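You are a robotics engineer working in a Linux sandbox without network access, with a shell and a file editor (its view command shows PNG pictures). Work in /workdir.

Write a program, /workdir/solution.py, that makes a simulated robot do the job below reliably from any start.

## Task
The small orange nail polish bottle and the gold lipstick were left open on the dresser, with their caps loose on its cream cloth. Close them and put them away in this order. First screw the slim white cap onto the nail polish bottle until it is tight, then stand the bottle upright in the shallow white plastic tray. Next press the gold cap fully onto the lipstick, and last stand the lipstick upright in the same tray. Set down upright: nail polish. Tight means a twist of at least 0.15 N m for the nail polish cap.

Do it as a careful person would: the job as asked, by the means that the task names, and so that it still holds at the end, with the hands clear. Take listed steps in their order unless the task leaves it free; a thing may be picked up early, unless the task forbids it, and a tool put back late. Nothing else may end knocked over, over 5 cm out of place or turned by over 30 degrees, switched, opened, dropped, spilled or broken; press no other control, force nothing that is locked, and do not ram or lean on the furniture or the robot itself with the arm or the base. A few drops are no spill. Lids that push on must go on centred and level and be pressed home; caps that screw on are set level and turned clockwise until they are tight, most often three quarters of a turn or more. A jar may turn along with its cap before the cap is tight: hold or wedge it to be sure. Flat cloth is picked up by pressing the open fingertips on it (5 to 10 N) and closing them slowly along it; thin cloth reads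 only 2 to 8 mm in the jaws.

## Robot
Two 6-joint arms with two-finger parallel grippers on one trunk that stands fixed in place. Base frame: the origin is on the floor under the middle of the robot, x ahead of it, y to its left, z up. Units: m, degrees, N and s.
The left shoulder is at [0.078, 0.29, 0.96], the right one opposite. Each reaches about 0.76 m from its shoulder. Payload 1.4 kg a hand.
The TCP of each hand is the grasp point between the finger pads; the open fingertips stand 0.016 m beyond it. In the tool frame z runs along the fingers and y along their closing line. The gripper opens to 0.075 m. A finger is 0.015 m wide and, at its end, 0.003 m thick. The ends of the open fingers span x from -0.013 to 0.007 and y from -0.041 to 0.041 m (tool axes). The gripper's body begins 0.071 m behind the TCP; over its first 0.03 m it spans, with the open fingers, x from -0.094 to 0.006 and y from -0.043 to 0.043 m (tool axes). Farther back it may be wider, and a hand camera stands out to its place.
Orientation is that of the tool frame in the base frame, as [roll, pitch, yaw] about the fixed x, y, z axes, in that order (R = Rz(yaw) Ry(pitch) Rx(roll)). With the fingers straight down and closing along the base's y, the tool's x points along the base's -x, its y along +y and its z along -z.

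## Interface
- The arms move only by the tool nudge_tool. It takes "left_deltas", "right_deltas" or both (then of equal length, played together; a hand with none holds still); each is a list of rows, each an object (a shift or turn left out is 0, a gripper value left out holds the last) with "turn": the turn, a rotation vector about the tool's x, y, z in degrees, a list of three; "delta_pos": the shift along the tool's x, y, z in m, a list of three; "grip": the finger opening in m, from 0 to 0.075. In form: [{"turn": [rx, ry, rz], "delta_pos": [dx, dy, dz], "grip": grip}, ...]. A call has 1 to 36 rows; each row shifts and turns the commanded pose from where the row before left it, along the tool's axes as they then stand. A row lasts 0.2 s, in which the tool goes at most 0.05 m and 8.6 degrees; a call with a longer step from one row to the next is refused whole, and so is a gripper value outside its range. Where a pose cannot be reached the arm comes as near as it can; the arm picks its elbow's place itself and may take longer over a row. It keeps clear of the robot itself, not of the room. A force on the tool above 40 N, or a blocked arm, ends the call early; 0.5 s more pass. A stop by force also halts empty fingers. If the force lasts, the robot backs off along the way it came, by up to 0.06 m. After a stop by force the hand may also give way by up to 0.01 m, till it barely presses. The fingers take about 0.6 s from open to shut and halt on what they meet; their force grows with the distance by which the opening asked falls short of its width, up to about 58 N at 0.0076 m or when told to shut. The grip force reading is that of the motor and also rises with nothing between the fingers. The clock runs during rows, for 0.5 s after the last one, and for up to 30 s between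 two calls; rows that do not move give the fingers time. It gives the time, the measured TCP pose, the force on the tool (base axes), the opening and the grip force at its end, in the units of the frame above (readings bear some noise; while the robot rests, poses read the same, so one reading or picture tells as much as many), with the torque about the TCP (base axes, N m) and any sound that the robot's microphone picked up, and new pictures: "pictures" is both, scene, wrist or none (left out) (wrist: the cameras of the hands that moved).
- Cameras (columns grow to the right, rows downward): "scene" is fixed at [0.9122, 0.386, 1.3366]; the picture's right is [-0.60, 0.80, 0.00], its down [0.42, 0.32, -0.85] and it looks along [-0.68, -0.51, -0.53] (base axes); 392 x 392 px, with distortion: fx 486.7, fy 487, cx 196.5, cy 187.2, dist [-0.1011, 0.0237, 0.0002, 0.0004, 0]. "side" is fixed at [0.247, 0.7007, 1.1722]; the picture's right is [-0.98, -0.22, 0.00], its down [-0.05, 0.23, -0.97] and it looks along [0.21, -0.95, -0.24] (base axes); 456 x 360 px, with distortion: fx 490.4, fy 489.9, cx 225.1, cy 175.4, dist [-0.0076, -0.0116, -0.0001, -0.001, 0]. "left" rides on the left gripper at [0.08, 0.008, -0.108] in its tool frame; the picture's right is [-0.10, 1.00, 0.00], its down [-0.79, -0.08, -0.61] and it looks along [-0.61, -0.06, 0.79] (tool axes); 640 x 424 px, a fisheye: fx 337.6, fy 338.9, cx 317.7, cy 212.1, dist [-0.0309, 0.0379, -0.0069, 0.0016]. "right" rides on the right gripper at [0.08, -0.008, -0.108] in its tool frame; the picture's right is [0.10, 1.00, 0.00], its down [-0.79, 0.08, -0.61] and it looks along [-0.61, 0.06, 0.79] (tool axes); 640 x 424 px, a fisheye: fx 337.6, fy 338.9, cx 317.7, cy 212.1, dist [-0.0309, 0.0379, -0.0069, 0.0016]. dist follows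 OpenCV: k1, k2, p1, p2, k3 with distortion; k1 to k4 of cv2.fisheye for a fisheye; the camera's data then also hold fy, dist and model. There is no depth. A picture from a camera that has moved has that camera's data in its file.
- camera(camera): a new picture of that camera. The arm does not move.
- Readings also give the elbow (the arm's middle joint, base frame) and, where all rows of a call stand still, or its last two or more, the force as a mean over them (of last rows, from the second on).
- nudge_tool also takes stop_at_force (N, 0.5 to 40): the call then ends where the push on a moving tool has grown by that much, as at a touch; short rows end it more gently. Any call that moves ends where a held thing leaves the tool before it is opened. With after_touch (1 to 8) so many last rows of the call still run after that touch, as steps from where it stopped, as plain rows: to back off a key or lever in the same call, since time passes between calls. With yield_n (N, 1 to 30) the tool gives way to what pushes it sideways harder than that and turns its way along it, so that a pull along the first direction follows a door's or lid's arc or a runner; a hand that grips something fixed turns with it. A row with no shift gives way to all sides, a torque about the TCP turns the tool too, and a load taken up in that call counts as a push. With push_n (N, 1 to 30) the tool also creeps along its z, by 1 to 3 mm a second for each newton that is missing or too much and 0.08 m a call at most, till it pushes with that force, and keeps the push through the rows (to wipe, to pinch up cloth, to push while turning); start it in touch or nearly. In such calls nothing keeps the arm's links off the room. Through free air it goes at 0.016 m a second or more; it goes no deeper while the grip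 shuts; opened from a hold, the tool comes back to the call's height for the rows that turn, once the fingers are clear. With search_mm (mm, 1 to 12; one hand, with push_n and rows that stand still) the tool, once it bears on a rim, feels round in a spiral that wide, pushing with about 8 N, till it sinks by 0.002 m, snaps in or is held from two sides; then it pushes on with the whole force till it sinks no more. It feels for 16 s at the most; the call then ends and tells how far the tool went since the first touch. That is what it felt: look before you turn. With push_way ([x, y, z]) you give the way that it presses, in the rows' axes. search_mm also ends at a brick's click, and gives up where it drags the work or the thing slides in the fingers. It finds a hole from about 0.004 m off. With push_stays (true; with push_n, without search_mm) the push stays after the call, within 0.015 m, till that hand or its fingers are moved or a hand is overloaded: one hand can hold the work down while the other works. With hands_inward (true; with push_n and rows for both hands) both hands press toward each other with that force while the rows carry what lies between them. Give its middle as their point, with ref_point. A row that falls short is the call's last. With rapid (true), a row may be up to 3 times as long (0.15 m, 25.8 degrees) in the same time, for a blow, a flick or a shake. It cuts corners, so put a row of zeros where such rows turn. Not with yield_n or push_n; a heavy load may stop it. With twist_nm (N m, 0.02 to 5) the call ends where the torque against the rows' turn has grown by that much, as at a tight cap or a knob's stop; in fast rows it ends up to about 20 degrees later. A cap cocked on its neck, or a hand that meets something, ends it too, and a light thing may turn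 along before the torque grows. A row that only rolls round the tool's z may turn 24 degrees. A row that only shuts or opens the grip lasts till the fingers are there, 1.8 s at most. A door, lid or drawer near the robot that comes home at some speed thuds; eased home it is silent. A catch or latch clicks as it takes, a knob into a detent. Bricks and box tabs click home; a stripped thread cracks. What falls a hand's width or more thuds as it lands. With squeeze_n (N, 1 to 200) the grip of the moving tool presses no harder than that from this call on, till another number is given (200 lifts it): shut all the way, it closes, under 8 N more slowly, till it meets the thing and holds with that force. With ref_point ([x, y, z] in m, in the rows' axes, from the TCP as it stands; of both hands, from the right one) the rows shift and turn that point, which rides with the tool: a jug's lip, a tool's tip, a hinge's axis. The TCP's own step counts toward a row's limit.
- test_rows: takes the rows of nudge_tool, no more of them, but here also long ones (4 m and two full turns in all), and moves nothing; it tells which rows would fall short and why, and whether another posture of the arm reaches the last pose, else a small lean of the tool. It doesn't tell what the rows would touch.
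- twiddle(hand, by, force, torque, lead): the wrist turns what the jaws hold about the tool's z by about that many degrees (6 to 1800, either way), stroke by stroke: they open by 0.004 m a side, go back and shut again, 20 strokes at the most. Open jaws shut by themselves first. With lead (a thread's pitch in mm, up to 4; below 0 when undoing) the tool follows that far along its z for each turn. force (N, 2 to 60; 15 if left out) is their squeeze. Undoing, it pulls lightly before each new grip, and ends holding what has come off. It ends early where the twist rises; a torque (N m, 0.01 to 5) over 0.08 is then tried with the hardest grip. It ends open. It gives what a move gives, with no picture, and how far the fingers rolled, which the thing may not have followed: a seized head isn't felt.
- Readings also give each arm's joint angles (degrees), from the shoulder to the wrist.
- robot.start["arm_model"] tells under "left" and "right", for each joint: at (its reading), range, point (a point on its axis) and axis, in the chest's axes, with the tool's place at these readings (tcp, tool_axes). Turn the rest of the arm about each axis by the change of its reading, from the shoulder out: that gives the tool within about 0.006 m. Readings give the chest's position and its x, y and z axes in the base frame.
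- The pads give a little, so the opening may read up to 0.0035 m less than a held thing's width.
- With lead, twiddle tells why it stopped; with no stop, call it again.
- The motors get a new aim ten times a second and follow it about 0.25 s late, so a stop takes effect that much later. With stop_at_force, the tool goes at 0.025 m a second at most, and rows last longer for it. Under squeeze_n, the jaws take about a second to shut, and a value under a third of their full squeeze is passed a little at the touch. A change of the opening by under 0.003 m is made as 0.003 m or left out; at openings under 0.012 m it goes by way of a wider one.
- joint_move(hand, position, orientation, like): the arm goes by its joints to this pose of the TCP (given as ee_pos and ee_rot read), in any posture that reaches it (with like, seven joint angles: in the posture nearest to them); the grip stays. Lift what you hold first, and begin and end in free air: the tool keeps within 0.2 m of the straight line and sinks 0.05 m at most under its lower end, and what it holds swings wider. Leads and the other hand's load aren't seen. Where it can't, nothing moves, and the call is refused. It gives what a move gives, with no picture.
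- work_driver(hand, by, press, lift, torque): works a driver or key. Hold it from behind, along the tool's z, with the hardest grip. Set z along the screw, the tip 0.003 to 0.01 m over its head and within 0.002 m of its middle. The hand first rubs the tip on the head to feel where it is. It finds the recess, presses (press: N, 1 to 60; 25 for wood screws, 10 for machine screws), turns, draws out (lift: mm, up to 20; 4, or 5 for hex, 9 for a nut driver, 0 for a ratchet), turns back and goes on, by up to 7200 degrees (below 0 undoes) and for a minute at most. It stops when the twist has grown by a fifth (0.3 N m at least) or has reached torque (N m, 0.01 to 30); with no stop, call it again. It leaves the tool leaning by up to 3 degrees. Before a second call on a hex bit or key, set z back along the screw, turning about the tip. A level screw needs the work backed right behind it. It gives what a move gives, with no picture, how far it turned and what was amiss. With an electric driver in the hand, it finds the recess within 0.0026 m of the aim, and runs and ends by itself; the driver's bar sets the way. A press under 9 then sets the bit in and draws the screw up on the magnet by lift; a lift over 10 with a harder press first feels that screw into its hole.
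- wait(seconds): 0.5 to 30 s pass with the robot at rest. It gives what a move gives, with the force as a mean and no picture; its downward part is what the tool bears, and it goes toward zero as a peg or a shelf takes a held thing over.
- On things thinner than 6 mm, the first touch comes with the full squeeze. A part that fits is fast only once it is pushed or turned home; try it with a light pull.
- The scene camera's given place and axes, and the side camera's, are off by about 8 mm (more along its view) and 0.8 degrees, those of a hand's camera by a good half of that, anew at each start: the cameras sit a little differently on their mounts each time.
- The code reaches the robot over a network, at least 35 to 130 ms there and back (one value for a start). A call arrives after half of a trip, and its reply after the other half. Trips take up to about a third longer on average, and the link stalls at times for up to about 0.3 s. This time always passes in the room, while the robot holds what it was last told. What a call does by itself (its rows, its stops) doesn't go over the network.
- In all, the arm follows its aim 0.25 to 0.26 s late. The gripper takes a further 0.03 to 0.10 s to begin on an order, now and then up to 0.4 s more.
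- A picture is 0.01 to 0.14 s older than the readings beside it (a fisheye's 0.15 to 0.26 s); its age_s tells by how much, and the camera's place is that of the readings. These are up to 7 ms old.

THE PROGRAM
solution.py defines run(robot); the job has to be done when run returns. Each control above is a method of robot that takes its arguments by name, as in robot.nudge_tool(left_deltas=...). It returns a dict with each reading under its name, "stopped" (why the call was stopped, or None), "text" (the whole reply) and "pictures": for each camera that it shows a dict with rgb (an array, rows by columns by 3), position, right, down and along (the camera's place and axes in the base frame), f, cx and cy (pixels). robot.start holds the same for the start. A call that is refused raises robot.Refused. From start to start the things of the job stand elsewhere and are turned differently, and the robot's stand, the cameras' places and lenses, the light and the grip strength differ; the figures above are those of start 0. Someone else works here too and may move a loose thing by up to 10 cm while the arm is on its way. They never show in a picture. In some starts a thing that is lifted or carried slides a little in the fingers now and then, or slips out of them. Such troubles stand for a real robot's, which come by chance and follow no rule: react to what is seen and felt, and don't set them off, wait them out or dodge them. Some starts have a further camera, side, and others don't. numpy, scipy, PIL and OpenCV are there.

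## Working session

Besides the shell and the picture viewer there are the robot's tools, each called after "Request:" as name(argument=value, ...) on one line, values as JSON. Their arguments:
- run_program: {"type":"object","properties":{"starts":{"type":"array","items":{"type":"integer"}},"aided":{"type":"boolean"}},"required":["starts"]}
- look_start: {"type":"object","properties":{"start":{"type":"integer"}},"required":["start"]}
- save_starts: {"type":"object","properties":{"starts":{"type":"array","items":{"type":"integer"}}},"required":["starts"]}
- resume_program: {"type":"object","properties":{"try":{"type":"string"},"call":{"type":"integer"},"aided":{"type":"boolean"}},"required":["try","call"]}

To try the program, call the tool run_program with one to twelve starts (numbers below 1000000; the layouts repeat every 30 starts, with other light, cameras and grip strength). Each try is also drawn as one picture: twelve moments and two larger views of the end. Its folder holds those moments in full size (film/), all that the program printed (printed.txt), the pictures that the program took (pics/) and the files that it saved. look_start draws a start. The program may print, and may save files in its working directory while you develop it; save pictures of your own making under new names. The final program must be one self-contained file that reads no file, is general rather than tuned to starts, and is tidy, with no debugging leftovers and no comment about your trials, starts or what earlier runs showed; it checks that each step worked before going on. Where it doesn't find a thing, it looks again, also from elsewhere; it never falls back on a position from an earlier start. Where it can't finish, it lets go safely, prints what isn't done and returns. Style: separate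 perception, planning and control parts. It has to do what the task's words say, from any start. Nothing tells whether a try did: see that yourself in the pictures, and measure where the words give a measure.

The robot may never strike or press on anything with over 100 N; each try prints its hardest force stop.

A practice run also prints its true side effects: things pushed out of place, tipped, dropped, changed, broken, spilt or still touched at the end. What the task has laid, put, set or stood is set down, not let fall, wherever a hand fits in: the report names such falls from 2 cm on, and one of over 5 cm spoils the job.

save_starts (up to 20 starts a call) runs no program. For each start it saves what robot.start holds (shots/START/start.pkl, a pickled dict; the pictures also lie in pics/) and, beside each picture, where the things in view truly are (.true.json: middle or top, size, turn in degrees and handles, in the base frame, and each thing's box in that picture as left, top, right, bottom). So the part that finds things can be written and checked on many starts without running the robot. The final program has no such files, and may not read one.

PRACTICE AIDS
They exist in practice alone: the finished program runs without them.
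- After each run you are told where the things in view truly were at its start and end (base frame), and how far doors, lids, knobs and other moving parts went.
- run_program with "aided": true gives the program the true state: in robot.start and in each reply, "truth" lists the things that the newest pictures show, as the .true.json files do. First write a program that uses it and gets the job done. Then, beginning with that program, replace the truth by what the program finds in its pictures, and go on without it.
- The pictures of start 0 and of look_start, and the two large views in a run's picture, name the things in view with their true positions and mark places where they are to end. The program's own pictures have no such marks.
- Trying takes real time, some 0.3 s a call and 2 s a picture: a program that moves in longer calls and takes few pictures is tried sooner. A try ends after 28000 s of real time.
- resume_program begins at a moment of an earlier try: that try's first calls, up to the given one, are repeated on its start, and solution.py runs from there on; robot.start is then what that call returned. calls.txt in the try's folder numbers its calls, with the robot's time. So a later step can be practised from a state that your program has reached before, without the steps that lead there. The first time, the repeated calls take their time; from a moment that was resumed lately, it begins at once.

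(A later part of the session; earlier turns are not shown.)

View /workdir/pics/a.png

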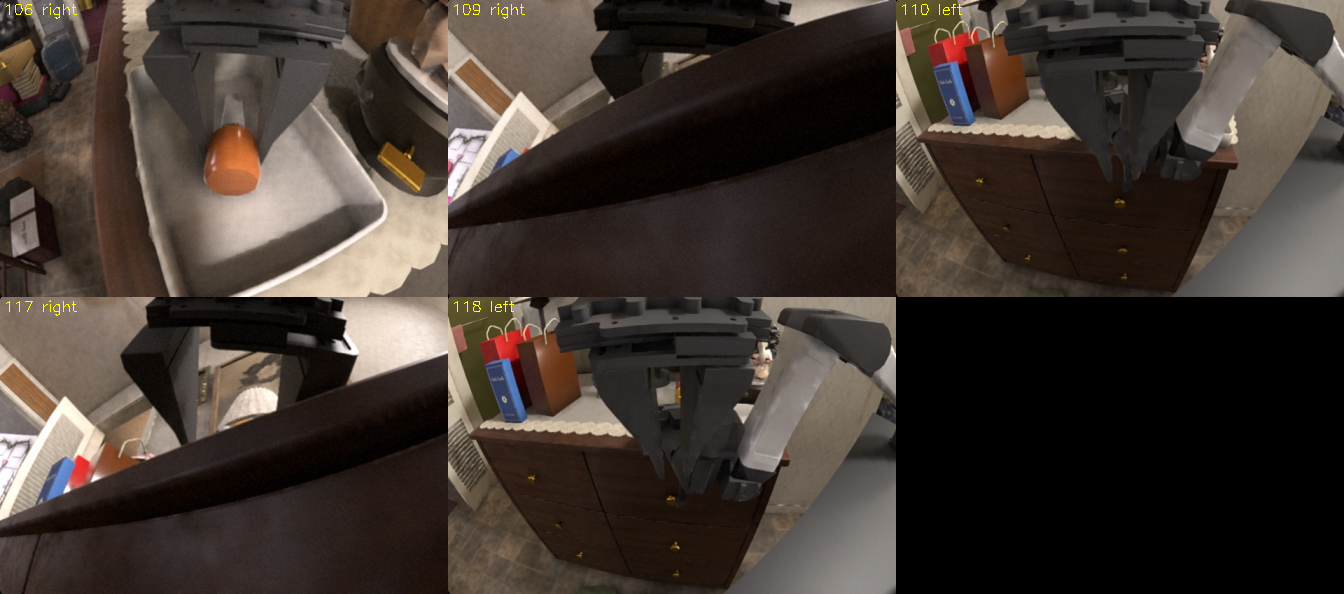

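```bash
cd /workdir && wc -l src/*.py && cat src/4_planning.py
```

```text
   178 src/0_geometry.py
   314 src/1_images.py
   290 src/2_tracker.py
   250 src/3_finding.py
   319 src/4_planning.py
   188 src/5_control.py
   590 src/6_job.py
  2129 total
# =============================================================================
# Planning: room, routes and poses
# =============================================================================

# Balls (x, y, z, radius) round the wrist, the camera and its bar, in the tool frame.
HAND_BALLS = np.array([(-44, 0, z, 33) for z in range(-110, -260, -15)] + [(88, y, -118, 19) for y in (-9, 9)]
                      + [(x, 0, -118, 8) for x in range(0, 80, 8)]) * MM
# The upper front edge of the beam that the arms stand on, from an arm's foot.
TRUNK_EDGE = np.array([0.105, 0, -0.08])


def filled(corners):
    """Points all over a convex body, as balls of no size."""
    shares = np.linspace(0, 1, 13)[:, None, None, None]
    points = (corners[:, None] * shares + corners * (1 - shares)).reshape(-1, 3)
    points = np.r_[corners, points[np.unique(np.round(points / (8 * MM)), axis=0, return_index=True)[1]]]
    return np.c_[points, np.zeros(len(points))]


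def hand_balls(opening):
    return np.vstack([HAND_BALLS] + [filled(corners) for corners in hand_corners(pose(), opening)])


def placed_balls(tool, balls, base):
    """A hand's balls at a pose, and one for the wrist motor, which faces away from the arm's base."""
    wrist = place(tool, [-0.044, 0, -0.185])
    motor = wrist + 0.058 * unit(np.cross(tool[:3, 2], np.cross(UP, wrist - base)))
    return np.vstack([motor, place(tool, balls[:, :3])]), np.r_[0.035, balls[:, 3]]


def outside(*excesses):
    """Signed distance from a box, given by how much points exceed it in square directions."""
    return np.linalg.norm(np.maximum(excesses, 0), axis=0) + np.minimum(np.max(excesses, axis=0), 0)


def backed(tool, distance):
    return tool @ pose([0, 0, -distance])


def hand_azimuth(tool):
    return azimuth_of(np.cross(tool[:3, 1], UP))


def down_the_axis(thing, height, azimuth):
    """The tool's pose with its fingers along a thing's axis, from above."""
    return pose(place(thing, UP * height), axes_along(thing[:3, 2]) @ hand_axes(azimuth, 0))


def held_upright(tool, thing, foot, azimuth, axis=UP):
    """Where a tool has to be, facing azimuth, for the thing that it holds to stand on foot (or to take another axis)."""
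    tool = turned(tool, turn_between(thing[:3, 2], axis), thing[:3, 3])
    return shifted(turned(tool, UP * (azimuth - hand_azimuth(tool)), thing[:3, 3]), foot - thing[:3, 3])


def can_stand_up(tool, thing):
    """Whether a hand that holds a thing so is neither on its back nor pointing up once the thing is upright."""
    return max(thing[:3, 2] @ tool[:3, [0, 2]]) < 0.1


class Room:
    """What one hand, with its load, can reach and has to keep clear of.

    work names the things that the hand may touch. other_goal is a pose that
    the other hand is about to go to; alone leaves that hand out.
    """

    # The ornaments stand at the back of the dresser. The hands keep to a front
    # strip of this depth, and to a bay round each thing that is farther back.
    STRIP = 0.175
    MOST_COST = 10
    JOINT_MARGINS = np.array([4, 4, 9, 4, 6, 4]) * DEG

    def __init__(self, tracker, side, opening=None, work=(), other_goal=None, alone=False):
        self.tracker, self.side, self.poses = tracker, side, tracker.poses()
        self.base, other = tracker.arms[side].base, OTHER[side]
        self.balls = self.loaded_hand(side, opening)
        self.frames = {name: inverse(self.poses[name]) for name in tracker.things
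                       if name not in (*work, *tracker.load(side), *tracker.load(other))}
        tools = [self.poses[other]] + ([] if other_goal is None else [other_goal])
        placed = [placed_balls(tool, self.loaded_hand(other), tracker.arms[other].base) for tool in tools]
        points, radii = map(np.concatenate, zip(*placed))
        self.other_hand = None if alone else (KDTree(points), points[radii > 0], radii[radii > 0])
        self.places = [self.poses[name][:3, 3] for name in tracker.solids if name not in tracker.load(side)]

    def loaded_hand(self, side, opening=None, sag=0.0):
        """The balls of a hand and its load, which may slide down by sag."""
        back = inverse(shifted(self.poses[side], UP * sag))
        return np.vstack([hand_balls(opening or self.tracker.openings[side])] + [
            filled(place(back @ self.poses[name], SOLIDS[name].corners())) for name in self.tracker.load(side)])

    def gaps(self, tool):
        """For each obstacle, the hand's distance from it in units of the wanted distance."""
        points, radii = placed_balls(tool, self.balls, self.base)
        for name, frame in self.frames.items():
            local = place(frame, points)
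            x, y, z = local.T
            if name == FRONT:
                yield (outside(-x - 6 * MM, z) - radii).min() / (8 * MM)
                bays = [inset + 0.045 - np.maximum(np.abs(y - along) - 0.06, 0)
                        for inset, along, _ in place(frame, self.places)]
                yield (np.maximum(self.STRIP, np.max(bays, axis=0)) - x - radii).min() / (25 * MM)
            elif name == TRAY:
                beyond, side = Tray.beyond_wall(local), np.sign(Tray.beyond_wall(place(frame, tool[:3, 3])))
                off_wall = np.where(radii > 0, np.abs(beyond), side * beyond) - 2 * MM
                yield (outside(off_wall, z - Tray.HEIGHT) - radii).min() / (24 * MM)
            else:
                solid = SOLIDS[name]
                yield (outside(np.hypot(x, y) - solid.radius, z - solid.height, -z) - radii).min() / (18 * MM)
        yield (outside(*(points - self.base - TRUNK_EDGE).T[::2]) - radii).min() / (20 * MM)
        if self.other_hand:
            cloud, centres, sizes = self.other_hand
            distances = np.minimum(cloud.query(points, distance_upper_bound=0.08)[0], (cdist(points, centres) - sizes).min(axis=1))
            yield ((distances - radii).min() - 15 * MM) / (30 * MM)

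    def crowding(self, tool):
        """0 with room all round, 1 or more where the hand would touch something."""
        return sum(max(0, 1 - gap) ** 2 for gap in self.gaps(tool))

    def strain(self, *tools):
        """A cost for an arm that is nearly stretched at one of some poses; infinite if one is out of reach."""
        bend = np.inf
        for tool in tools:
            joints, miss = self.tracker.joints_for(self.side, tool, self.tracker.joints[self.side], self.JOINT_MARGINS)
            if miss > 0.3 * MM:
                return np.inf
            bend = min(bend, joints[2])
        return ramp(bend, 40 * DEG, 10 * DEG) ** 2

    def effort(self, *tools):
        """The arm's strain and the worst crowding at some poses."""
        strain = self.strain(*tools)
        return strain + max(map(self.crowding, tools)) if strain < np.inf else strain

    def best(self, options, purpose, further_cost=lambda tool: 0):
        """Of some (cost, tool pose, poses on its way), the tool pose with the least cost in all."""
        least, choice = self.MOST_COST, None
        for cost, *tools in sorted(options, key=lambda option: option[0]):
            if cost < least:
                cost += self.crowding(tools[0])
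            if cost < least:
                cost += self.effort(*tools)
            if cost < least:
                cost += further_cost(tools[0])
            if cost < least:
                least, choice = cost, tools[0]
        if choice is None:
            raise Trouble(f"the {self.side} hand finds no way to {purpose}")
        return choice

    def route(self, goal):
        """The corners of a way to goal, lifted or drawn to the front as far as it takes to keep clear."""
        def cost(corners):
            tools = [start] + [tool for a, b in zip([start] + corners, corners) for tool in line(a, b, 0.015, 6 * DEG)]
            steps = [np.linalg.norm(difference(a, b) * [1, 1, 1, 0.1, 0.1, 0.1]) for a, b in zip(tools, tools[1:])]
            return 0.02 * len(corners) + sum(step * (1 + 40 * self.crowding(tool)) for step, tool in zip(steps, tools))

        start, routes = self.poses[self.side], [[goal]]
        self.balls = self.loaded_hand(self.side, sag=0.015)
        for rise in (0, 0.025, 0.05, 0.09):
            top = max(start[2, 3], goal[2, 3]) + rise
            for back in (0, 0.05):
                corners = [shifted(end, UP * (top - end[2, 3]) - heading(hand_azimuth(end)) * back) for end in (start, goal)]
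                if self.strain(*corners) < 0.25:
                    routes += [corners + [goal], [corners[0], goal], [corners[1], goal]]
        return min(routes, key=cost)


class Planner(Room):
    """Chooses one hand's poses for the steps of the job."""

    TURNS = np.array([0, -12, 12, -24, 24, -36, 36, -50, 50]) * DEG
    STAND_OFF = 0.05

    def outward(self, point):
        """The azimuth from the shoulder to a point."""
        return azimuth_of(point - self.base)

    @property
    def inward(self):
        """The azimuth from the dresser's front to its back."""
        return azimuth_of(self.poses[FRONT][:3, 0])

    def overlooks(self):
        """Poses from which the left camera overlooks the space in front of the robot."""
        return [pose(self.base * [1, 1, 0] + heading(bearing * DEG) * radius + UP * height,
                     hand_axes(azimuth * DEG, pitch * DEG))
                for radius, bearing, height, azimuth, pitch in [
                    (0.47, -25, 0.99, -30, 27), (0.47, -12, 0.95, -25, 35), (0.47, -38, 0.97, -50, 25),
                    (0.41, -25, 0.98, -35, 18), (0.48, -30, 0.95, -20, 35), (0.52, -5, 0.96, -45, 40)]]

    def resting(self):
        """A raised pose that is out of the way."""
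        bearings = self.TURNS - np.sign(self.base[1]) * 30 * DEG
        return self.best([(abs(turn), pose(self.base * [1, 1, 0] + heading(bearing) * 0.19 + UP, hand_axes(bearing, 15 * DEG)))
                          for turn, bearing in zip(self.TURNS, bearings)], "rest")

    def watch(self, point, azimuth, distance, height, pitch):
        """A pose about so far from a point and above it, with a free view of it."""
        def things_in_the_way(tool):
            eye = place(tool, self.tracker.mounts[self.side][:3, 3])
            return sum(SOLIDS.get(name, Tray).hides(place(frame, [point]), place(frame, eye))[0]
                       for name, frame in self.frames.items()
                       if name != FRONT and np.linalg.norm(place(frame, point)[:2]) > 0.02)

        options = [(0.5 * abs(turn) + 3 * (farther + higher),
                    pose(point - heading(azimuth + turn) * (distance + farther) + UP * (height + higher),
                         hand_axes(azimuth + turn, pitch)))
                   for turn in self.TURNS for farther in (0, 0.015, 0.03, 0.05, 0.08) for higher in (0, 0.02, 0.04, 0.07)]
        return self.best(options, "look on", things_in_the_way)

    def views_down(self, point):
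        """Poses from which the camera looks down on a point, as steeply as the arm allows."""
        reach = np.linalg.norm((point - self.base)[:2])
        distance, pitch = np.interp(reach, [0.42, 0.68], [0.02, 0.11]), np.interp(reach, [0.42, 0.68], [12, 36]) * DEG
        return [self.watch(point, self.outward(point) + turn * DEG, distance, 0.11, pitch) for turn in (35, -35, 0)]

    def grasp(self, name, height, pitch, then_to=None, swerve=0, turns=TURNS):
        """A pose that takes a standing thing at this height, and that can go on to the point then_to."""
        def going_on(tool):
            axes = rotation(UP * (self.outward(then_to) - hand_azimuth(tool))) @ tool[:3, :3]
            return self.strain(pose(then_to, axes))

        point, options = place(self.poses[name], UP * height), []
        then_to = point if then_to is None else then_to
        for turn in turns:
            for more in np.arange(-min(20 * DEG, pitch), 70 * DEG - pitch, 4 * DEG):
                for short in (0, 0.005):
                    tool = backed(pose(point, hand_axes(self.outward(point) + swerve + turn, pitch + more)), short)
                    options.append((0.5 * (abs(turn) + abs(more)) + 100 * short, tool, backed(tool, self.STAND_OFF)))
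        return self.best(options, f"take the {name}", going_on)

    def takeover(self):
        """A pose that takes the bottle by its cap, from above and square to the hand that holds it."""
        swerve = hand_azimuth(self.poses[OTHER[self.side]]) + 85 * DEG - self.outward(self.poses[WHITE_CAP][:3, 3])
        return self.grasp(WHITE_CAP, 0.02, 0, place(self.poses[TRAY], UP * 0.1), swerve, self.TURNS[:4])

    def fallen_grasp(self, name, opening):
        """A pose that takes a fallen thing with the fingertips, best such that the hand can stand it up; and its crowding."""
        thing, options = self.poses[name], []
        point, along = place(thing, UP * 0.019), azimuth_of(thing[:3, 2])
        floor = self.tracker.floor_at(point)
        for turn, pitch, lean, aside in product(np.array([0, -25, 25, 180, 155, 205]) * DEG, np.arange(-30, 61, 10) * DEG,
                                                self.TURNS[:5], [0, -3.5 * MM, 3.5 * MM]):
            tool = pose(point, rotation(heading(along) * lean) @ hand_axes(along + turn, pitch)) @ pose([0, aside, 0])
            least = (np.vstack(hand_corners(tool, opening))[:, 2].min() - floor) / tool[2, 2]
            cost = 2 * abs(np.sin(turn)) + abs(lean) + 0.3 * abs(pitch + 20 * DEG) + 70 * abs(aside)
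            for short in {max(least, 0), max(least, 0.008)} if least < 0.0125 else ():
                options.append((cost + 70 * short - can_stand_up(tool, thing), shifted(backed(tool, short), UP * 0.004),
                                shifted(backed(tool, self.STAND_OFF), UP * 0.015)))
        raised = self.best(options, f"take the fallen {name}")
        return shifted(raised, -UP * 0.004), self.crowding(raised)

    def lay(self, name):
        """A pose in which the held thing lies on the cloth, along the front edge, where a hand can stand it up."""
        thing, options = self.poses[name], []
        for (cost, foot), turn in product(self.cloth_feet(0.085), np.array([-90, -75, -60, 90, 105, 120]) * DEG):
            tool = held_upright(self.poses[self.side], thing @ pose(UP * 0.019), foot + UP * SOLIDS[name].radius,
                                self.inward + turn, thing[:3, 2] * [1, 1, 0])
            options.append((cost + abs(np.cos(turn - 15 * DEG)), shifted(tool, UP * 0.01), tool, shifted(tool, UP * 0.04)))
        return shifted(self.best(options, f"lay the {name} down"), -UP * 0.01)

    def bring(self, name, feet, rise=0.03):
        """A pose in which the held thing stands upright on one of the (cost, point) feet."""
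        options = []
        for cost, foot in feet:
            for turn in self.TURNS:
                tool = held_upright(self.poses[self.side], self.poses[name], foot, self.outward(foot) + turn)
                options.append((cost + 0.5 * abs(turn), shifted(tool, UP * 0.01), tool, shifted(tool, UP * rise)))
        return shifted(self.best(options, f"bring the {name} to its place"), -UP * 0.01)

    def level_grasp(self):
        """A pose that holds the bottle low and from the side, which leaves its cap to the other hand."""
        options = []
        for turn in self.TURNS * 0.6:
            azimuth = self.inward - 15 * DEG + turn
            tool = backed(pose(place(self.poses[BOTTLE], UP * 0.014), hand_axes(azimuth, 85 * DEG)), 0.007)
            options.append((0.5 * abs(turn), tool, backed(tool, self.STAND_OFF)))
        return self.best(options, "hold the bottle")

    def turning(self, cap, azimuth):
        """The cost, and the hand's azimuth at the start, of quarter turns of a cap that a hand facing azimuth offers."""
        def cost(start):
            return 3 * self.effort(*(down_the_axis(cap, height, start - roll * DEG)
                                     for height, roll in ((0.025, 90), (0.025, 60), (0.025, 30), (0.06, 0))))

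        return min((cost(start) + 0.1 * k, start) for k, start in enumerate(azimuth + np.array([90, 105, 75]) * DEG))

    def screwing_pose(self):
        """Where to hold the bottle, near the front edge, so that the other hand has room to turn the cap."""
        other = Planner(self.tracker, OTHER[self.side], 0.03, alone=True)
        seat, options = inverse(self.poses[self.side]) @ self.poses[WHITE_CAP], []
        middle = place(self.frames[FRONT], self.poses[TRAY][:3, 3])[1]
        for along in np.arange(-0.04, 0.11, 0.02):
            for inset in (0.06, 0.05, 0.04):
                foot = place(self.poses[FRONT], [inset, middle + along, Tray.HEIGHT + 0.028])
                lean = np.cross(heading(other.outward(foot)), UP)
                for turn in self.TURNS[:7]:
                    tool = held_upright(self.poses[self.side], self.poses[BOTTLE], foot, self.inward - 12 * DEG + turn)
                    options += [(3 * abs(along) - 20 * inset + 0.5 * abs(turn) + 2 * tilt,
                                 turned(tool, lean * tilt, foot), backed(tool, self.STAND_OFF))
                                for tilt in np.array([0, 8, 16, 24]) * DEG]
        return self.best(options, "offer the cap", lambda tool: other.turning(tool @ seat, hand_azimuth(tool))[0])

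    def tray_feet(self, name):
        """(cost, point) places on the tray's floor: the bottle goes to the right end, the lipstick to the left."""
        tray = self.poses[TRAY]
        end = np.sign(tray[1, 0]) * (1 if name == LIPSTICK else -1)
        return [(10 * np.hypot(along - 0.035, across), place(tray, [end * along, across, Tray.FLOOR]))
                for along in (0.05, 0.035, 0.02, 0, -0.02, -0.035, -0.05) for across in (-0.015, 0, 0.015)]

    def cloth_feet(self, inset):
        """(cost, point) places on the cloth beside the tray, about so far from the front edge and near the shoulder."""
        feet = [place(self.poses[FRONT], [inset + deeper, along, 0])
                for along in np.arange(-0.2, 0.11, 0.02) for deeper in (0, 0.015)]
        return [(5 * np.linalg.norm(foot - self.base), np.r_[foot[:2], self.tracker.table_height]) for foot in feet
                if Tray.beyond_wall(place(self.frames[TRAY], foot)) > 0.06 and foot[1] > self.poses[TRAY][1, 3]
                and all(np.linalg.norm(place(self.frames[name], foot)) > 0.07 for name in SOLIDS if name in self.frames)]
```

```bash
cd /workdir && sed -n 1,420p src/6_job.py
```

```text
# =============================================================================
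# The job
# =============================================================================

class Skills:
    """Looking for things, taking them and setting them down, each checked by eye."""

    def __init__(self, robot):
        self.tracker = Tracker(robot.start)
        self.eyes = Eyes(robot, self.tracker)
        self.right, self.left = self.hands = [Hand(robot, self.tracker, side) for side in (RIGHT, LEFT)]
        self.troubles, self.dropped = 0, set()

    def plan(self, hand, **options):
        return Planner(self.tracker, hand.side, **options)

    def with_cap(self, name):
        return [name] + self.tracker.load(name)

    def other(self, hand):
        return self.left if hand is self.right else self.right

    def nearer(self, point):
        return min(self.hands, key=lambda hand: np.linalg.norm(hand.arm.base - point))

    def holder(self, name):
        return next((hand for hand in self.hands if name in self.tracker.load(hand.side)), None)

    def go(self, hand, goal):
        hand.travel(self.plan(hand).route(goal))

    def rest(self, hand):
        self.go(hand, self.plan(hand).resting())

    def unknown(self):
        return [name for name in (*SOLIDS, TRAY, FRONT) if name not in self.tracker.things]

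    def lose(self, name):
        """Note that a thing has to be looked for anew."""
        if self.holder(name):
            self.dropped.add(name)
        self.tracker.seat(name, TABLE, 0, spread(2, 2, 0, 0, 0, 0))
        self.eyes.lost.add(name)

    def whole(self, name):
        """The thing itself, or the base that it sits on."""
        return BASES[name] if self.tracker.carrier(name) in SOLIDS else name

    def survey(self):
        """Find all things, the tray and the dresser's front edge, and learn the errors of both arms."""
        eyes, tracker = self.eyes, self.tracker
        self.rest(self.right)
        for count, goal in enumerate(self.plan(self.left).overlooks() * 2, 1):
            self.go(self.left, goal)
            eyes.look(LEFT)
            eyes.find_missed()
            if count >= 4 and tracker.solids:
                if TRAY not in tracker.things:
                    eyes.find_tray()
                if FRONT not in tracker.things:
                    eyes.find_front()
            if not self.unknown():
                planner, point = self.plan(self.right), tracker[BOTTLE][:3, 3]
                self.go(self.right, planner.watch(point, planner.outward(point), 0.19, 0.17, 20 * DEG))
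                eyes.look(RIGHT)
                return
        raise Trouble("cannot find the " + " and the ".join(self.unknown()))

    def look_round(self, hand, point):
        """Look down on a point from several sides, and make sure of the tray if that is near."""
        for goal in self.plan(hand).views_down(point):
            self.go(hand, goal)
            self.eyes.look(hand.side)
        if Tray.beyond_wall(place(inverse(self.tracker[TRAY]), point)) < 0.04 and not self.eyes.sees_tray():
            self.eyes.find_tray()

    def inspect(self, name, point):
        """Tell whether a lost thing is near a point, and see how it stands or lies there."""
        eyes, tracker, hand = self.eyes, self.tracker, self.nearer(point)
        self.rest(self.other(hand))
        if not hand.is_holding:
            hand.grip(Hand.OPEN)
        eyes.views = []
        self.look_round(hand, np.r_[point[:2], tracker.table_height + 0.015])
        found = eyes.find(name, fallen=True)
        if found and not is_upright(tracker[name]):
            self.look_round(hand, tracker.middle(name))
        return found

    def look_for(self, name):
        """Search for a lost thing where it was, then from afar, and last in the tray, whose walls may hide it."""
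        def likely_places():
            yield self.tracker.middle(name)
            for goal in self.plan(self.left).overlooks():
                self.rest(self.right)
                self.go(self.left, goal)
                self.eyes.look(LEFT)
                if (where := self.eyes.seek(name, fallen=True)) is not None:
                    yield where[:3, 3]
            yield self.tracker[TRAY][:3, 3]

        if not any(self.inspect(name, point) for point in likely_places()):
            raise Trouble(f"cannot find the {name}")

    def choose_grasp(self, name, part):
        """The hand, its pose, its opening and its crowding for taking a fallen thing by one of its parts."""
        opening, choices = 2 * SOLIDS[part].radius_at(0.019) + 0.013, []
        for hand in self.hands:
            with suppress(Trouble):
                planner = self.plan(hand, opening=opening, work=self.with_cap(name), alone=True)
                tool, crowding = planner.fallen_grasp(part, opening)
                cost = 2 * crowding + abs(tool[2, 1]) - can_stand_up(tool, self.tracker[name])
                choices.append((cost + 0.2 * (hand is self.right), (hand, tool, opening, crowding)))
        if not choices:
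            raise Trouble(f"the fallen {name} is out of reach")
        return min(choices, key=lambda choice: choice[0])[1]

    def stand_up(self, name):
        """Stand a fallen thing on the cloth; if it lies the wrong way for that, lay it down better.

        A closed lipstick is taken by its cap, and so is a bottle whose body leaves no room for the fingers.
        """
        for hand in self.hands:
            self.put_aside(hand)
        top = self.with_cap(name)[-1]
        hand, tool, opening, crowding = self.choose_grasp(name, name if name == BOTTLE else top)
        dangles = name == BOTTLE != top and crowding > 0.85
        if dangles:
            hand, tool, opening, _ = self.choose_grasp(name, top)
        self.rest(self.other(hand))
        self.take(hand, name, tool, opening, 45)
        hand.lift(0.045)
        if dangles:
            self.lay_down(hand, name)
        self.put_aside(hand)

    def locate(self, name):
        """Have a thing stand free: set it down, look for it if it is lost, and stand it up if it has fallen over."""
        if self.holder(name):
            self.put_aside(self.holder(name))
        for _ in range(5):
            if not is_upright(self.tracker[name]):
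                self.lose(name)
            if name in self.eyes.lost:
                self.look_for(name)
            if is_upright(self.tracker[name]):
                return
            self.stand_up(name)
        raise Trouble(f"the {name} does not stand")

    def sees(self, name, *hands):
        """Whether these hands' cameras show a thing, or the cap on it, where it is expected."""
        return bool({seen for hand in hands for seen in self.eyes.look(hand.side)} & set(self.with_cap(name)))

    def confirm(self, name, *hands):
        """Look at a thing; it has to be where it is expected, or still to be felt between the fingers."""
        if not self.sees(name, *hands):
            self.tracker.loosen(name, spread(4, 4, 1, 1, 1, 0) * (self.tracker.carrier(name) not in SOLIDS))
            if not self.sees(name, *hands) and not (self.holder(name) and self.holder(name).is_holding):
                self.lose(self.whole(name))
                raise Trouble(f"the {name} is not where it was")

    def take(self, hand, name, tool, opening, squeeze, watcher=None):
        """Close in on a standing thing by eye and grip it; tool is the planned pose."""
        tracker, watcher = self.tracker, watcher or hand
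        grasp = inverse(tracker[name]) @ tool
        hand.grip(opening)
        self.go(hand, shifted(backed(tool, Planner.STAND_OFF), UP * 0.015))
        for distance, step in ((0.03, 10 * MM), (0, 5 * MM)):
            self.confirm(name, watcher)
            hand.settle(backed(tracker[name] @ grasp, distance), step, 1 * MM, 2)
        self.eyes.look(watcher.side)
        if np.linalg.norm(difference(hand.pose, tracker[name] @ grasp)[:3]) > 1.2 * MM:
            hand.settle(tracker[name] @ grasp, 5 * MM, 1 * MM)
        self.shut(hand, [part for part in self.with_cap(name) if (inverse(tracker[part]) @ tool)[2, 3] > 0][-1], squeeze)
        tracker.pinch(name, hand.side)
        self.eyes.look(watcher.side)

    def shut(self, hand, name, squeeze):
        if not -7 * MM < hand.grip(0, squeeze) - 2 * SOLIDS[name].radius < 1.2 * MM:
            if not self.holder(name):
                self.lose(self.whole(name))
            raise Trouble(f"the fingers missed the {name}")

    def pick(self, hand, name, height, pitch, squeeze, then_to=None):
        self.put_aside(hand)
        self.locate(name)
        opening = 2 * SOLIDS[name].radius + 0.022
        tool = self.plan(hand, opening=opening, work=self.with_cap(name)).grasp(
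            name, height, pitch, then_to, swerve=[0, 15 * DEG, -15 * DEG][self.troubles % 3])
        self.take(hand, name, tool, opening, squeeze)
        hand.travel([shifted(backed(hand.pose, 0.012), UP * 0.012)])

    def release(self, hand):
        """Open the fingers and draw them back."""
        hand.grip(min(hand.opening + 0.022, Hand.OPEN))
        hand.draw_back()

    def hover(self, hand, name, feet, height):
        """Bring the held thing over the best of the (cost, point) feet; return that point."""
        tool = self.plan(hand).bring(name, feet, height)
        foot = (tool @ inverse(hand.pose) @ self.tracker[name])[:3, 3]
        self.go(hand, shifted(tool, UP * height))
        self.confirm(name, hand, self.other(hand))
        return foot

    def touch_down(self, hand, tool):
        """Lower the hand to a pose, and on until its load is felt to rest."""
        hand.settle(shifted(tool, UP * 0.012), 5 * MM, 1.5 * MM, 2)
        goal = hand.pose
        for fall in (0.015, 0.004, 0.004, 0.004):
            goal = shifted(goal, -UP * fall)
            hand.sink(goal, fall, lift_first=False)
            if hand.pose[2, 3] - goal[2, 3] > 3 * MM:
                return
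        raise Trouble(f"the {hand.side} hand's load finds nothing to rest on")

    def set_down(self, hand, name, foot):
        """Stand the held thing on a point below it, and let go."""
        tracker = self.tracker
        self.touch_down(hand, held_upright(hand.pose, tracker[name], foot, hand_azimuth(hand.pose)))
        tracker.seat(name, TABLE, foot[2] - tracker.table_height, spread(2, 2, 0, 0, 0, 0))
        tracker.loosen(name, spread(0, 0, 1.5, 0, 0, 0))
        self.dropped.discard(name)
        self.release(hand)
        self.confirm(name, hand, self.other(hand))

    def lay_down(self, hand, name):
        tool = self.plan(hand).lay(name)
        self.go(hand, shifted(tool, UP * 0.03))
        self.touch_down(hand, tool)
        self.tracker.hand_over(name, TABLE, spread(3, 3, 1, 3, 3, 0))
        self.release(hand)

    def put_aside(self, hand):
        """Put what a hand holds on the cloth, upright if its grip allows that."""
        for name in self.tracker.load(hand.side)[:1]:
            if can_stand_up(hand.pose, self.tracker[name]):
                self.set_down(hand, name, self.hover(hand, name, self.plan(hand).cloth_feet(0.06), 0.025))
            else:
                self.lay_down(hand, name)

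    def get_clear(self, hand):
        """After a mishap: see what a hand still holds, and take it away from the work."""
        tracker, load = self.tracker, self.tracker.load(hand.side)
        hand.anchor()
        if load:
            hand.grip(0, 45)
            if hand.is_holding:
                return hand.lift(max(0, tracker.table_height + 0.07 - tracker[load[0]][2, 3]))
            self.lose(load[0])
        if hand.squeezing:
            hand.grip(min(hand.opening + 0.012, Hand.OPEN))
        if any(np.linalg.norm(hand.pose[:3, 3] - tracker.middle(name)) < 0.08 for name in tracker.solids):
            hand.draw_back()
        self.rest(hand)


class Fitting:
    """Lowers the cap in the left hand onto a narrow neck while both cameras watch.

    The arm is coarser than the fit, but a stroke repeats well. So each stroke is
    rehearsed just above the neck and trimmed, and only then carried through.
    """

    # Aims (forward, left) round the neck's middle in mm, against the cameras' own errors.
    AIMS = [(-0.2, 0), (-0.6, 0), (-1, 0), (0.4, 0), (-0.3, 0.5), (-0.3, -0.5), (-1.4, 0), (0.9, 0),
            (-0.9, 0.5), (-0.9, -0.5), (0.3, 0.5), (0.3, -0.5), (-1.9, 0), (1.4, 0)]

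    def __init__(self, skills, cap, base, rim):
        """Bring the cap over its base, whose rim is at this height, with the right camera looking on."""
        self.skills, self.eyes, self.tracker, self.hand = skills, skills.eyes, skills.tracker, skills.left
        self.cap, self.base, self.rim, self.trim, self.goal = cap, base, rim, np.zeros(3), None
        foot = self.tracker[base][:3, 3]
        above = foot + UP * (SOLIDS[base].height + 0.025)
        tool = skills.plan(self.hand, work=[base], alone=True).bring(cap, [(0, above)], -0.025)
        self.azimuth = hand_azimuth(tool)
        skills.go(skills.right, skills.plan(skills.right, other_goal=shifted(tool, -UP * 0.03)).watch(
            foot + UP * rim, self.azimuth + 75 * DEG, 0.1, 0.04, 48 * DEG))
        skills.confirm(base, skills.right)
        self.backdrops = {LEFT: None, RIGHT: self.eyes.views[-1]}
        skills.go(self.hand, tool)
        self.look()

    @property
    def gap(self):
        """From the base's foot to the cap's mouth."""
        poses = self.tracker.poses()
        return poses[self.cap][:3, 3] - poses[self.base][:3, 3]

    def look(self):
        """Follow the cap and its base with both cameras; tell whether the bottle's neck is bare."""
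        unseen, bare = {self.base, self.cap}, False
        for side, backdrop in self.backdrops.items():
            unseen -= set(self.eyes.look(side, (self.base, self.cap), backdrop))
            bare |= self.base == BOTTLE and self.eyes.shows_neck()
        if unseen:
            self.eyes.lost |= unseen - {self.cap}
            raise Trouble(f"the {unseen.pop()} is not where it was")
        return bare

    def rehearse(self, gap, stroke, within):
        for count in range(7):
            foot = self.tracker[self.base][:3, 3] + gap + self.trim
            self.goal = held_upright(self.hand.pose, self.tracker[self.cap], foot, self.azimuth)
            self.hand.sink(self.goal, stroke)
            if not count:
                self.look()
            miss = self.gap - gap
            self.trim -= max(0.9 / (count + 1), 0.35) * np.clip(miss, -3 * MM, 3 * MM)
            if np.linalg.norm(miss[:2]) < within and abs(miss[2]) < 1.5 * MM:
                break

    def lower(self, height):
        """Carry the last stroke on until the cap's mouth would be at this height."""
        fall = self.gap[2] - height
        self.goal = shifted(self.goal, -UP * fall)
        self.hand.sink(self.goal, fall, lift_first=False)

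    def enter(self, stroke):
        """Get the cap's mouth past the rim."""
        for aim in self.AIMS:
            self.rehearse(rotation(UP * self.azimuth) @ [*aim, 2.5] * MM + UP * self.rim, stroke, 0.55 * MM)
            self.lower(self.rim - 4.5 * MM)
            self.tracker.loosen(self.base, spread(1, 1, 0.1, 1, 1, 0))
            if not self.look() and self.gap[2] < self.rim - 2 * MM:
                return
            self.tracker.seat(self.base, TABLE, 0, spread(0.5, 0.5, 0, 0, 0, 0))
            self.tracker.loosen(self.cap, spread(1, 1, 1.5, 0, 0, 0))
        raise Trouble(f"the {self.cap} does not go onto the {self.base}")


class Job(Skills):
    """The steps of the job, in their order."""

    CAP_SET_ON = 0.0394
    SLEEVE_RIM, CAP_RESTING, CAP_SNAPPED = 0.0495, 0.0275, 0.0263
    # The task's 0.15 N m, plus the wrist's own friction and a margin for the readings' errors.
    TIGHT = 0.15 + 0.06 + 0.07

    PATIENCE = 8

    def __init__(self, robot):
        super().__init__(robot)
        self.closed = set()

    def is_gold_cap_on(self):
        mouth = place(inverse(self.tracker[LIPSTICK]), self.tracker[GOLD_CAP][:3, 3])
        return np.linalg.norm(mouth[:2]) < 8 * MM and mouth[2] < self.SLEEVE_RIM - 5 * MM

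    def is_stowed(self, name):
        tracker = self.tracker
        stands = tracker.carrier(name) == TABLE and name not in self.eyes.lost | self.dropped
        return stands and is_upright(tracker[name]) and tracker.floor_at(tracker.middle(name)) > tracker.table_height

    def open_steps(self):
        """The steps that are still to do, in their order, as (words, method)."""
        steps = [("find the things", self.survey, lambda: True),
                 ("set the white cap on the nail polish", self.cap_bottle, lambda: self.tracker.carrier(WHITE_CAP) == BOTTLE),
                 ("screw the white cap tight", self.screw, lambda: BOTTLE in self.closed),
                 ("stand the nail polish in the tray", self.stow_bottle, lambda: self.is_stowed(BOTTLE)),
                 ("set the gold cap on the lipstick", self.cap_lipstick, self.is_gold_cap_on),
                 ("press the gold cap home", self.press, lambda: LIPSTICK in self.closed),
                 ("stand the lipstick in the tray", self.stow_lipstick, lambda: self.is_stowed(LIPSTICK))]
        return [(words, step) for words, step, is_done in steps if self.unknown() or not is_done()]

    def check_white_cap(self, *hands):
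        """Make sure that the white cap is still on the bottle."""
        self.confirm(BOTTLE, *hands)
        if self.eyes.shows_neck():
            self.lose(WHITE_CAP)
            raise Trouble("the white cap has come off")

    def fetch_cap(self, cap, height, squeeze, rise):
        """Have a cap's base standing free and the cap in the left hand, which is to go this high over the base."""
        base = BASES[cap]
        if self.eyes.missed[cap] and not self.eyes.lost:
            self.put_aside(self.left)
        self.locate(base)
        if self.holder(cap) is not self.left:
            self.pick(self.left, cap, height, 41 * DEG, squeeze, place(self.tracker[base], UP * rise))

    def cap_bottle(self):
        tracker = self.tracker
        self.fetch_cap(WHITE_CAP, 0.026, 30, 0.1)
        Fitting(self, WHITE_CAP, BOTTLE, SOLIDS[BOTTLE].height).enter(12 * MM)
        tracker.seat(BOTTLE, TABLE, 0, spread(1, 1, 0, 0, 0, 0))
        tracker.put(WHITE_CAP, BOTTLE, shifted(tracker[BOTTLE], UP * self.CAP_SET_ON), spread(0.1, 0.1, 1, 0.3, 0.3, 0.1))
        self.release(self.left)
        self.check_white_cap(*self.hands)

    def twist(self, readings):
        """The twist (N m) that the right hand puts on the cap, as a mean of so many readings."""
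        replies = [self.right.reply] + [self.right.call("wait", seconds=0.5) for _ in range(readings - 1)]
        return np.mean([reply["right_torque"] for reply in replies], axis=0) @ self.tracker[BOTTLE][:3, 2]

    def quarter_turn(self, stiffness):
        """Turn the gripped cap clockwise, in shorter steps as it gets stiff; return the twist that it took lately."""
        right, start, angle = self.right, self.right.pose, 0
        while angle < 80 * DEG:
            step = min(np.interp(stiffness, [0.09, 0.15, 0.22], [15, 5, 2]) * DEG, 90 * DEG - angle)
            right.roll(start, angle, angle + step)
            angle, stiffness = angle + step, max(self.twist(1), 0.9 * stiffness)
            if self.twist(1) > 0.85 * self.TIGHT and self.twist(5) > self.TIGHT:
                self.closed.add(BOTTLE)
                break
        right.ease()
        right.grip(0.03)
        right.roll(start, angle, 0)
        return stiffness

    def hold_bottle(self):
        """Take the bottle from the side; if there is no room for that, move it to the front first."""
        left, right = self.left, self.right
        self.locate(BOTTLE)
        planner = self.plan(left, opening=0.047, work=(BOTTLE, WHITE_CAP), alone=True)
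        tool = planner.level_grasp()
        if min(planner.gaps(tool)) < 0.25:
            self.rest(right)
            self.pick(left, BOTTLE, 0.02, 55 * DEG, 45)
```

```bash
cd /workdir && sed -n 421,900p src/6_job.py
```

```text
            self.put_aside(left)
            tool = self.plan(left, opening=0.047, work=(BOTTLE, WHITE_CAP), alone=True).level_grasp()
        self.go(right, self.plan(right, other_goal=shifted(tool, UP * 0.05)).watch(
            place(self.tracker[BOTTLE], UP * 0.035), hand_azimuth(tool) + 100 * DEG, 0.12, 0.07, 45 * DEG))
        self.take(left, BOTTLE, tool, 0.047, 55, watcher=right)
        left.lift(0.02)

    def screw(self):
        """Hold the bottle in the left hand and turn the cap with the right."""
        tracker, left, right = self.tracker, self.left, self.right
        if self.holder(BOTTLE) is not left:
            self.hold_bottle()
        tool = self.plan(left, alone=True).screwing_pose()
        right.grip(0.03)
        cap = tool @ inverse(left.pose) @ tracker[WHITE_CAP]
        azimuth = self.plan(right, alone=True).turning(cap, hand_azimuth(tool))[1]
        self.go(right, self.plan(right, other_goal=tool).watch(tool[:3, 3], azimuth, 0.06, 0.12, 20 * DEG))
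        self.go(left, tool)
        self.check_white_cap(left, right)
        height = np.clip(0.007 + place(inverse(tracker[BOTTLE]), left.pose[:3, 3])[2], 0.025, 0.038)
        right.settle(down_the_axis(tracker[WHITE_CAP], 0.057, azimuth), within=1.5 * MM, tries=2)
        stiffness = 0.2
        for _ in range(10):
            self.confirm(BOTTLE, left, right)
            right.settle(down_the_axis(tracker[WHITE_CAP], height, azimuth), 5 * MM, 1 * MM)
            self.shut(right, WHITE_CAP, 45)
            tracker.loosen(WHITE_CAP, spread(0, 0, 1, 0, 0, 0))
            tracker.loosen(BOTTLE, spread(1, 1, 1, 2, 2, 0))
            stiffness = self.quarter_turn(stiffness)
            if BOTTLE in self.closed:
                return right.travel([backed(right.pose, 0.035)])
        raise Trouble("the white cap does not get tight")

    def view_tray(self, watcher, name, turn):
        """Look at the tray from where the other hand will not need room to bring a thing."""
        planner, middle = self.plan(self.other(watcher), alone=True), place(self.tracker[TRAY], UP * Tray.HEIGHT)
        planner = self.plan(watcher, other_goal=shifted(planner.bring(name, planner.tray_feet(name)), UP * 0.05))
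        self.go(watcher, planner.watch(middle, planner.outward(middle) + turn, 0.13, 0.12, 30 * DEG))
        self.eyes.look(watcher.side)

    def stow(self, name):
        """Stand a closed thing in the tray, which the other hand's camera watches."""
        if not self.holder(name):
            self.locate(name)
            if self.is_stowed(name):
                return
            hand = self.nearer(self.tracker.middle(name))
            self.rest(self.other(hand))
            self.pick(hand, name, 0.058, 25 * DEG, 45, place(self.tracker[TRAY], UP * 0.1))
        hand = self.holder(name)
        watcher = self.other(hand)
        watcher.grip(Hand.OPEN)
        self.eyes.views = []
        self.view_tray(watcher, name, 0)
        if not self.eyes.sees_tray():
            for turn in (25 * DEG, -25 * DEG):
                self.view_tray(watcher, name, turn)
            if not self.eyes.find_tray():
                raise Trouble("cannot find the tray")
            self.view_tray(watcher, name, 0)
        foot = self.hover(hand, name, self.plan(hand).tray_feet(name), 0.055)
        if not self.eyes.sees_tray():
            raise Trouble("the tray is not where it was")
        self.set_down(hand, name, foot)

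    def pass_bottle(self):
        """The right hand takes the bottle by its tight cap, since the level left hand does not fit into the tray."""
        left, right, bottle = self.left, self.right, self.tracker[BOTTLE]
        left.travel([held_upright(left.pose, bottle, bottle[:3, 3], hand_azimuth(left.pose))])
        self.take(right, BOTTLE, self.plan(right, opening=0.034, alone=True).takeover(), 0.034, 45)
        self.release(left)
        self.confirm(BOTTLE, right, left)

    def stow_bottle(self):
        if self.holder(BOTTLE) is self.left and self.left.opening > 0.02:
            self.pass_bottle()
        self.stow(BOTTLE)

    def cap_lipstick(self):
        self.right.grip(Hand.OPEN)
        self.fetch_cap(GOLD_CAP, 0.034, 50, 0.135)
        fitting = Fitting(self, GOLD_CAP, LIPSTICK, self.SLEEVE_RIM)
        fitting.rehearse(UP * (SOLIDS[LIPSTICK].height + 3 * MM), 8 * MM, 0.8 * MM)
        fitting.lower(self.SLEEVE_RIM + 7 * MM)
        fitting.enter(6 * MM)
        fitting.lower(self.CAP_RESTING - 2 * MM)
        fitting.look()
        if fitting.gap[2] > self.CAP_RESTING + 4 * MM:
            raise Trouble("the gold cap sticks on the sleeve")

    def press_cap(self):
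        aside = (self.tracker[LIPSTICK] - self.tracker[GOLD_CAP])[:3, 3] * [1, 1, 0]
        self.left.press(shifted(self.left.pose, aside), 35)

    def draw_near(self):
        """Slide the lipstick by its loose cap toward the arm, and let go."""
        tracker, left = self.tracker, self.left
        planner = self.plan(left, work=[LIPSTICK])
        tool = planner.bring(GOLD_CAP, [(cost, foot + UP * (self.CAP_RESTING + 4 * MM))
                                        for cost, foot in planner.cloth_feet(0.08)])
        left.lift(4 * MM)
        left.slide(tool, 3 * MM)
        tracker.put(LIPSTICK, TABLE, pose([*tracker[GOLD_CAP][:2, 3], tracker.table_height]), spread(2, 2, 0.3, 2, 2, 0.1))
        self.confirm(LIPSTICK, left)
        fall = tracker[GOLD_CAP][2, 3] - tracker.table_height - self.CAP_RESTING + 1 * MM
        left.sink(shifted(left.pose, -UP * fall), fall, lift_first=False)
        left.grip(0.04)
        tracker.seat(LIPSTICK, TABLE, 0, spread(1, 1, 0, 0, 0, 0))
        tracker.put(GOLD_CAP, LIPSTICK, shifted(tracker[LIPSTICK], UP * self.CAP_RESTING), spread(0.3, 0.3, 0.5, 1, 1, 0.1))

    def press(self):
        """Press the cap until it snaps, if need be nearer to the arm and from above, and try it by lifting."""
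        tracker, left = self.tracker, self.left
        self.rest(self.right)
        left.snapped = False
        if self.holder(GOLD_CAP):
            self.press_cap()
            if not left.snapped:
                self.draw_near()
        if not left.snapped:
            self.locate(LIPSTICK)
            planner = self.plan(left, work=[LIPSTICK, GOLD_CAP])
            self.take(left, GOLD_CAP, planner.grasp(GOLD_CAP, 0.032, 28 * DEG, place(tracker[TRAY], UP * 0.1)), 0.04, 55)
            self.press_cap()
        left.lift(0.02)
        self.eyes.look(LEFT, ())
        if self.eyes.shows(LIPSTICK, tracker[LIPSTICK], 5 * MM):
            raise Trouble("the gold cap does not hold on the lipstick")
        cap = tracker[GOLD_CAP]
        tracker.put(LIPSTICK, LEFT, cap @ pose(-UP * self.CAP_SNAPPED), spread(1.5, 1.5, 1.5, 2, 2, 0.1))
        tracker.put(GOLD_CAP, LIPSTICK, cap, spread(0.1, 0.1, 0.5, 0.1, 0.1, 0.1))
        self.closed.add(LIPSTICK)

    def stow_lipstick(self):
        self.stow(LIPSTICK)
        for name in (BOTTLE, LIPSTICK):
            self.confirm(name, *self.hands)

    def run(self):
        in_a_row = 0
        while self.open_steps() and self.troubles < self.PATIENCE:
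            in_a_row = 0 if attempt(*self.open_steps()[0]) else in_a_row + 1
            if in_a_row:
                self.troubles += 1
                for hand in self.hands:
                    attempt("get clear", self.get_clear, hand)
            if in_a_row > 1:
                for hand in self.hands:
                    attempt("let go", self.put_aside, hand)
        undone = [words for words, _ in self.open_steps()]
        for hand in (self.left, self.right):
            attempt("let go", self.put_aside, hand)
            attempt("draw back", self.rest, hand)
        print("Not done: " + "; ".join(undone) + "." if undone else "Done.")


def attempt(words, step, *arguments):
    """Carry out a step; tell whether it went without trouble."""
    try:
        step(*arguments)
    except Trouble as trouble:
        print(f"Trying to {words}: {trouble}")
        return False
    return True


def run(robot):
    Job(robot).run()
```

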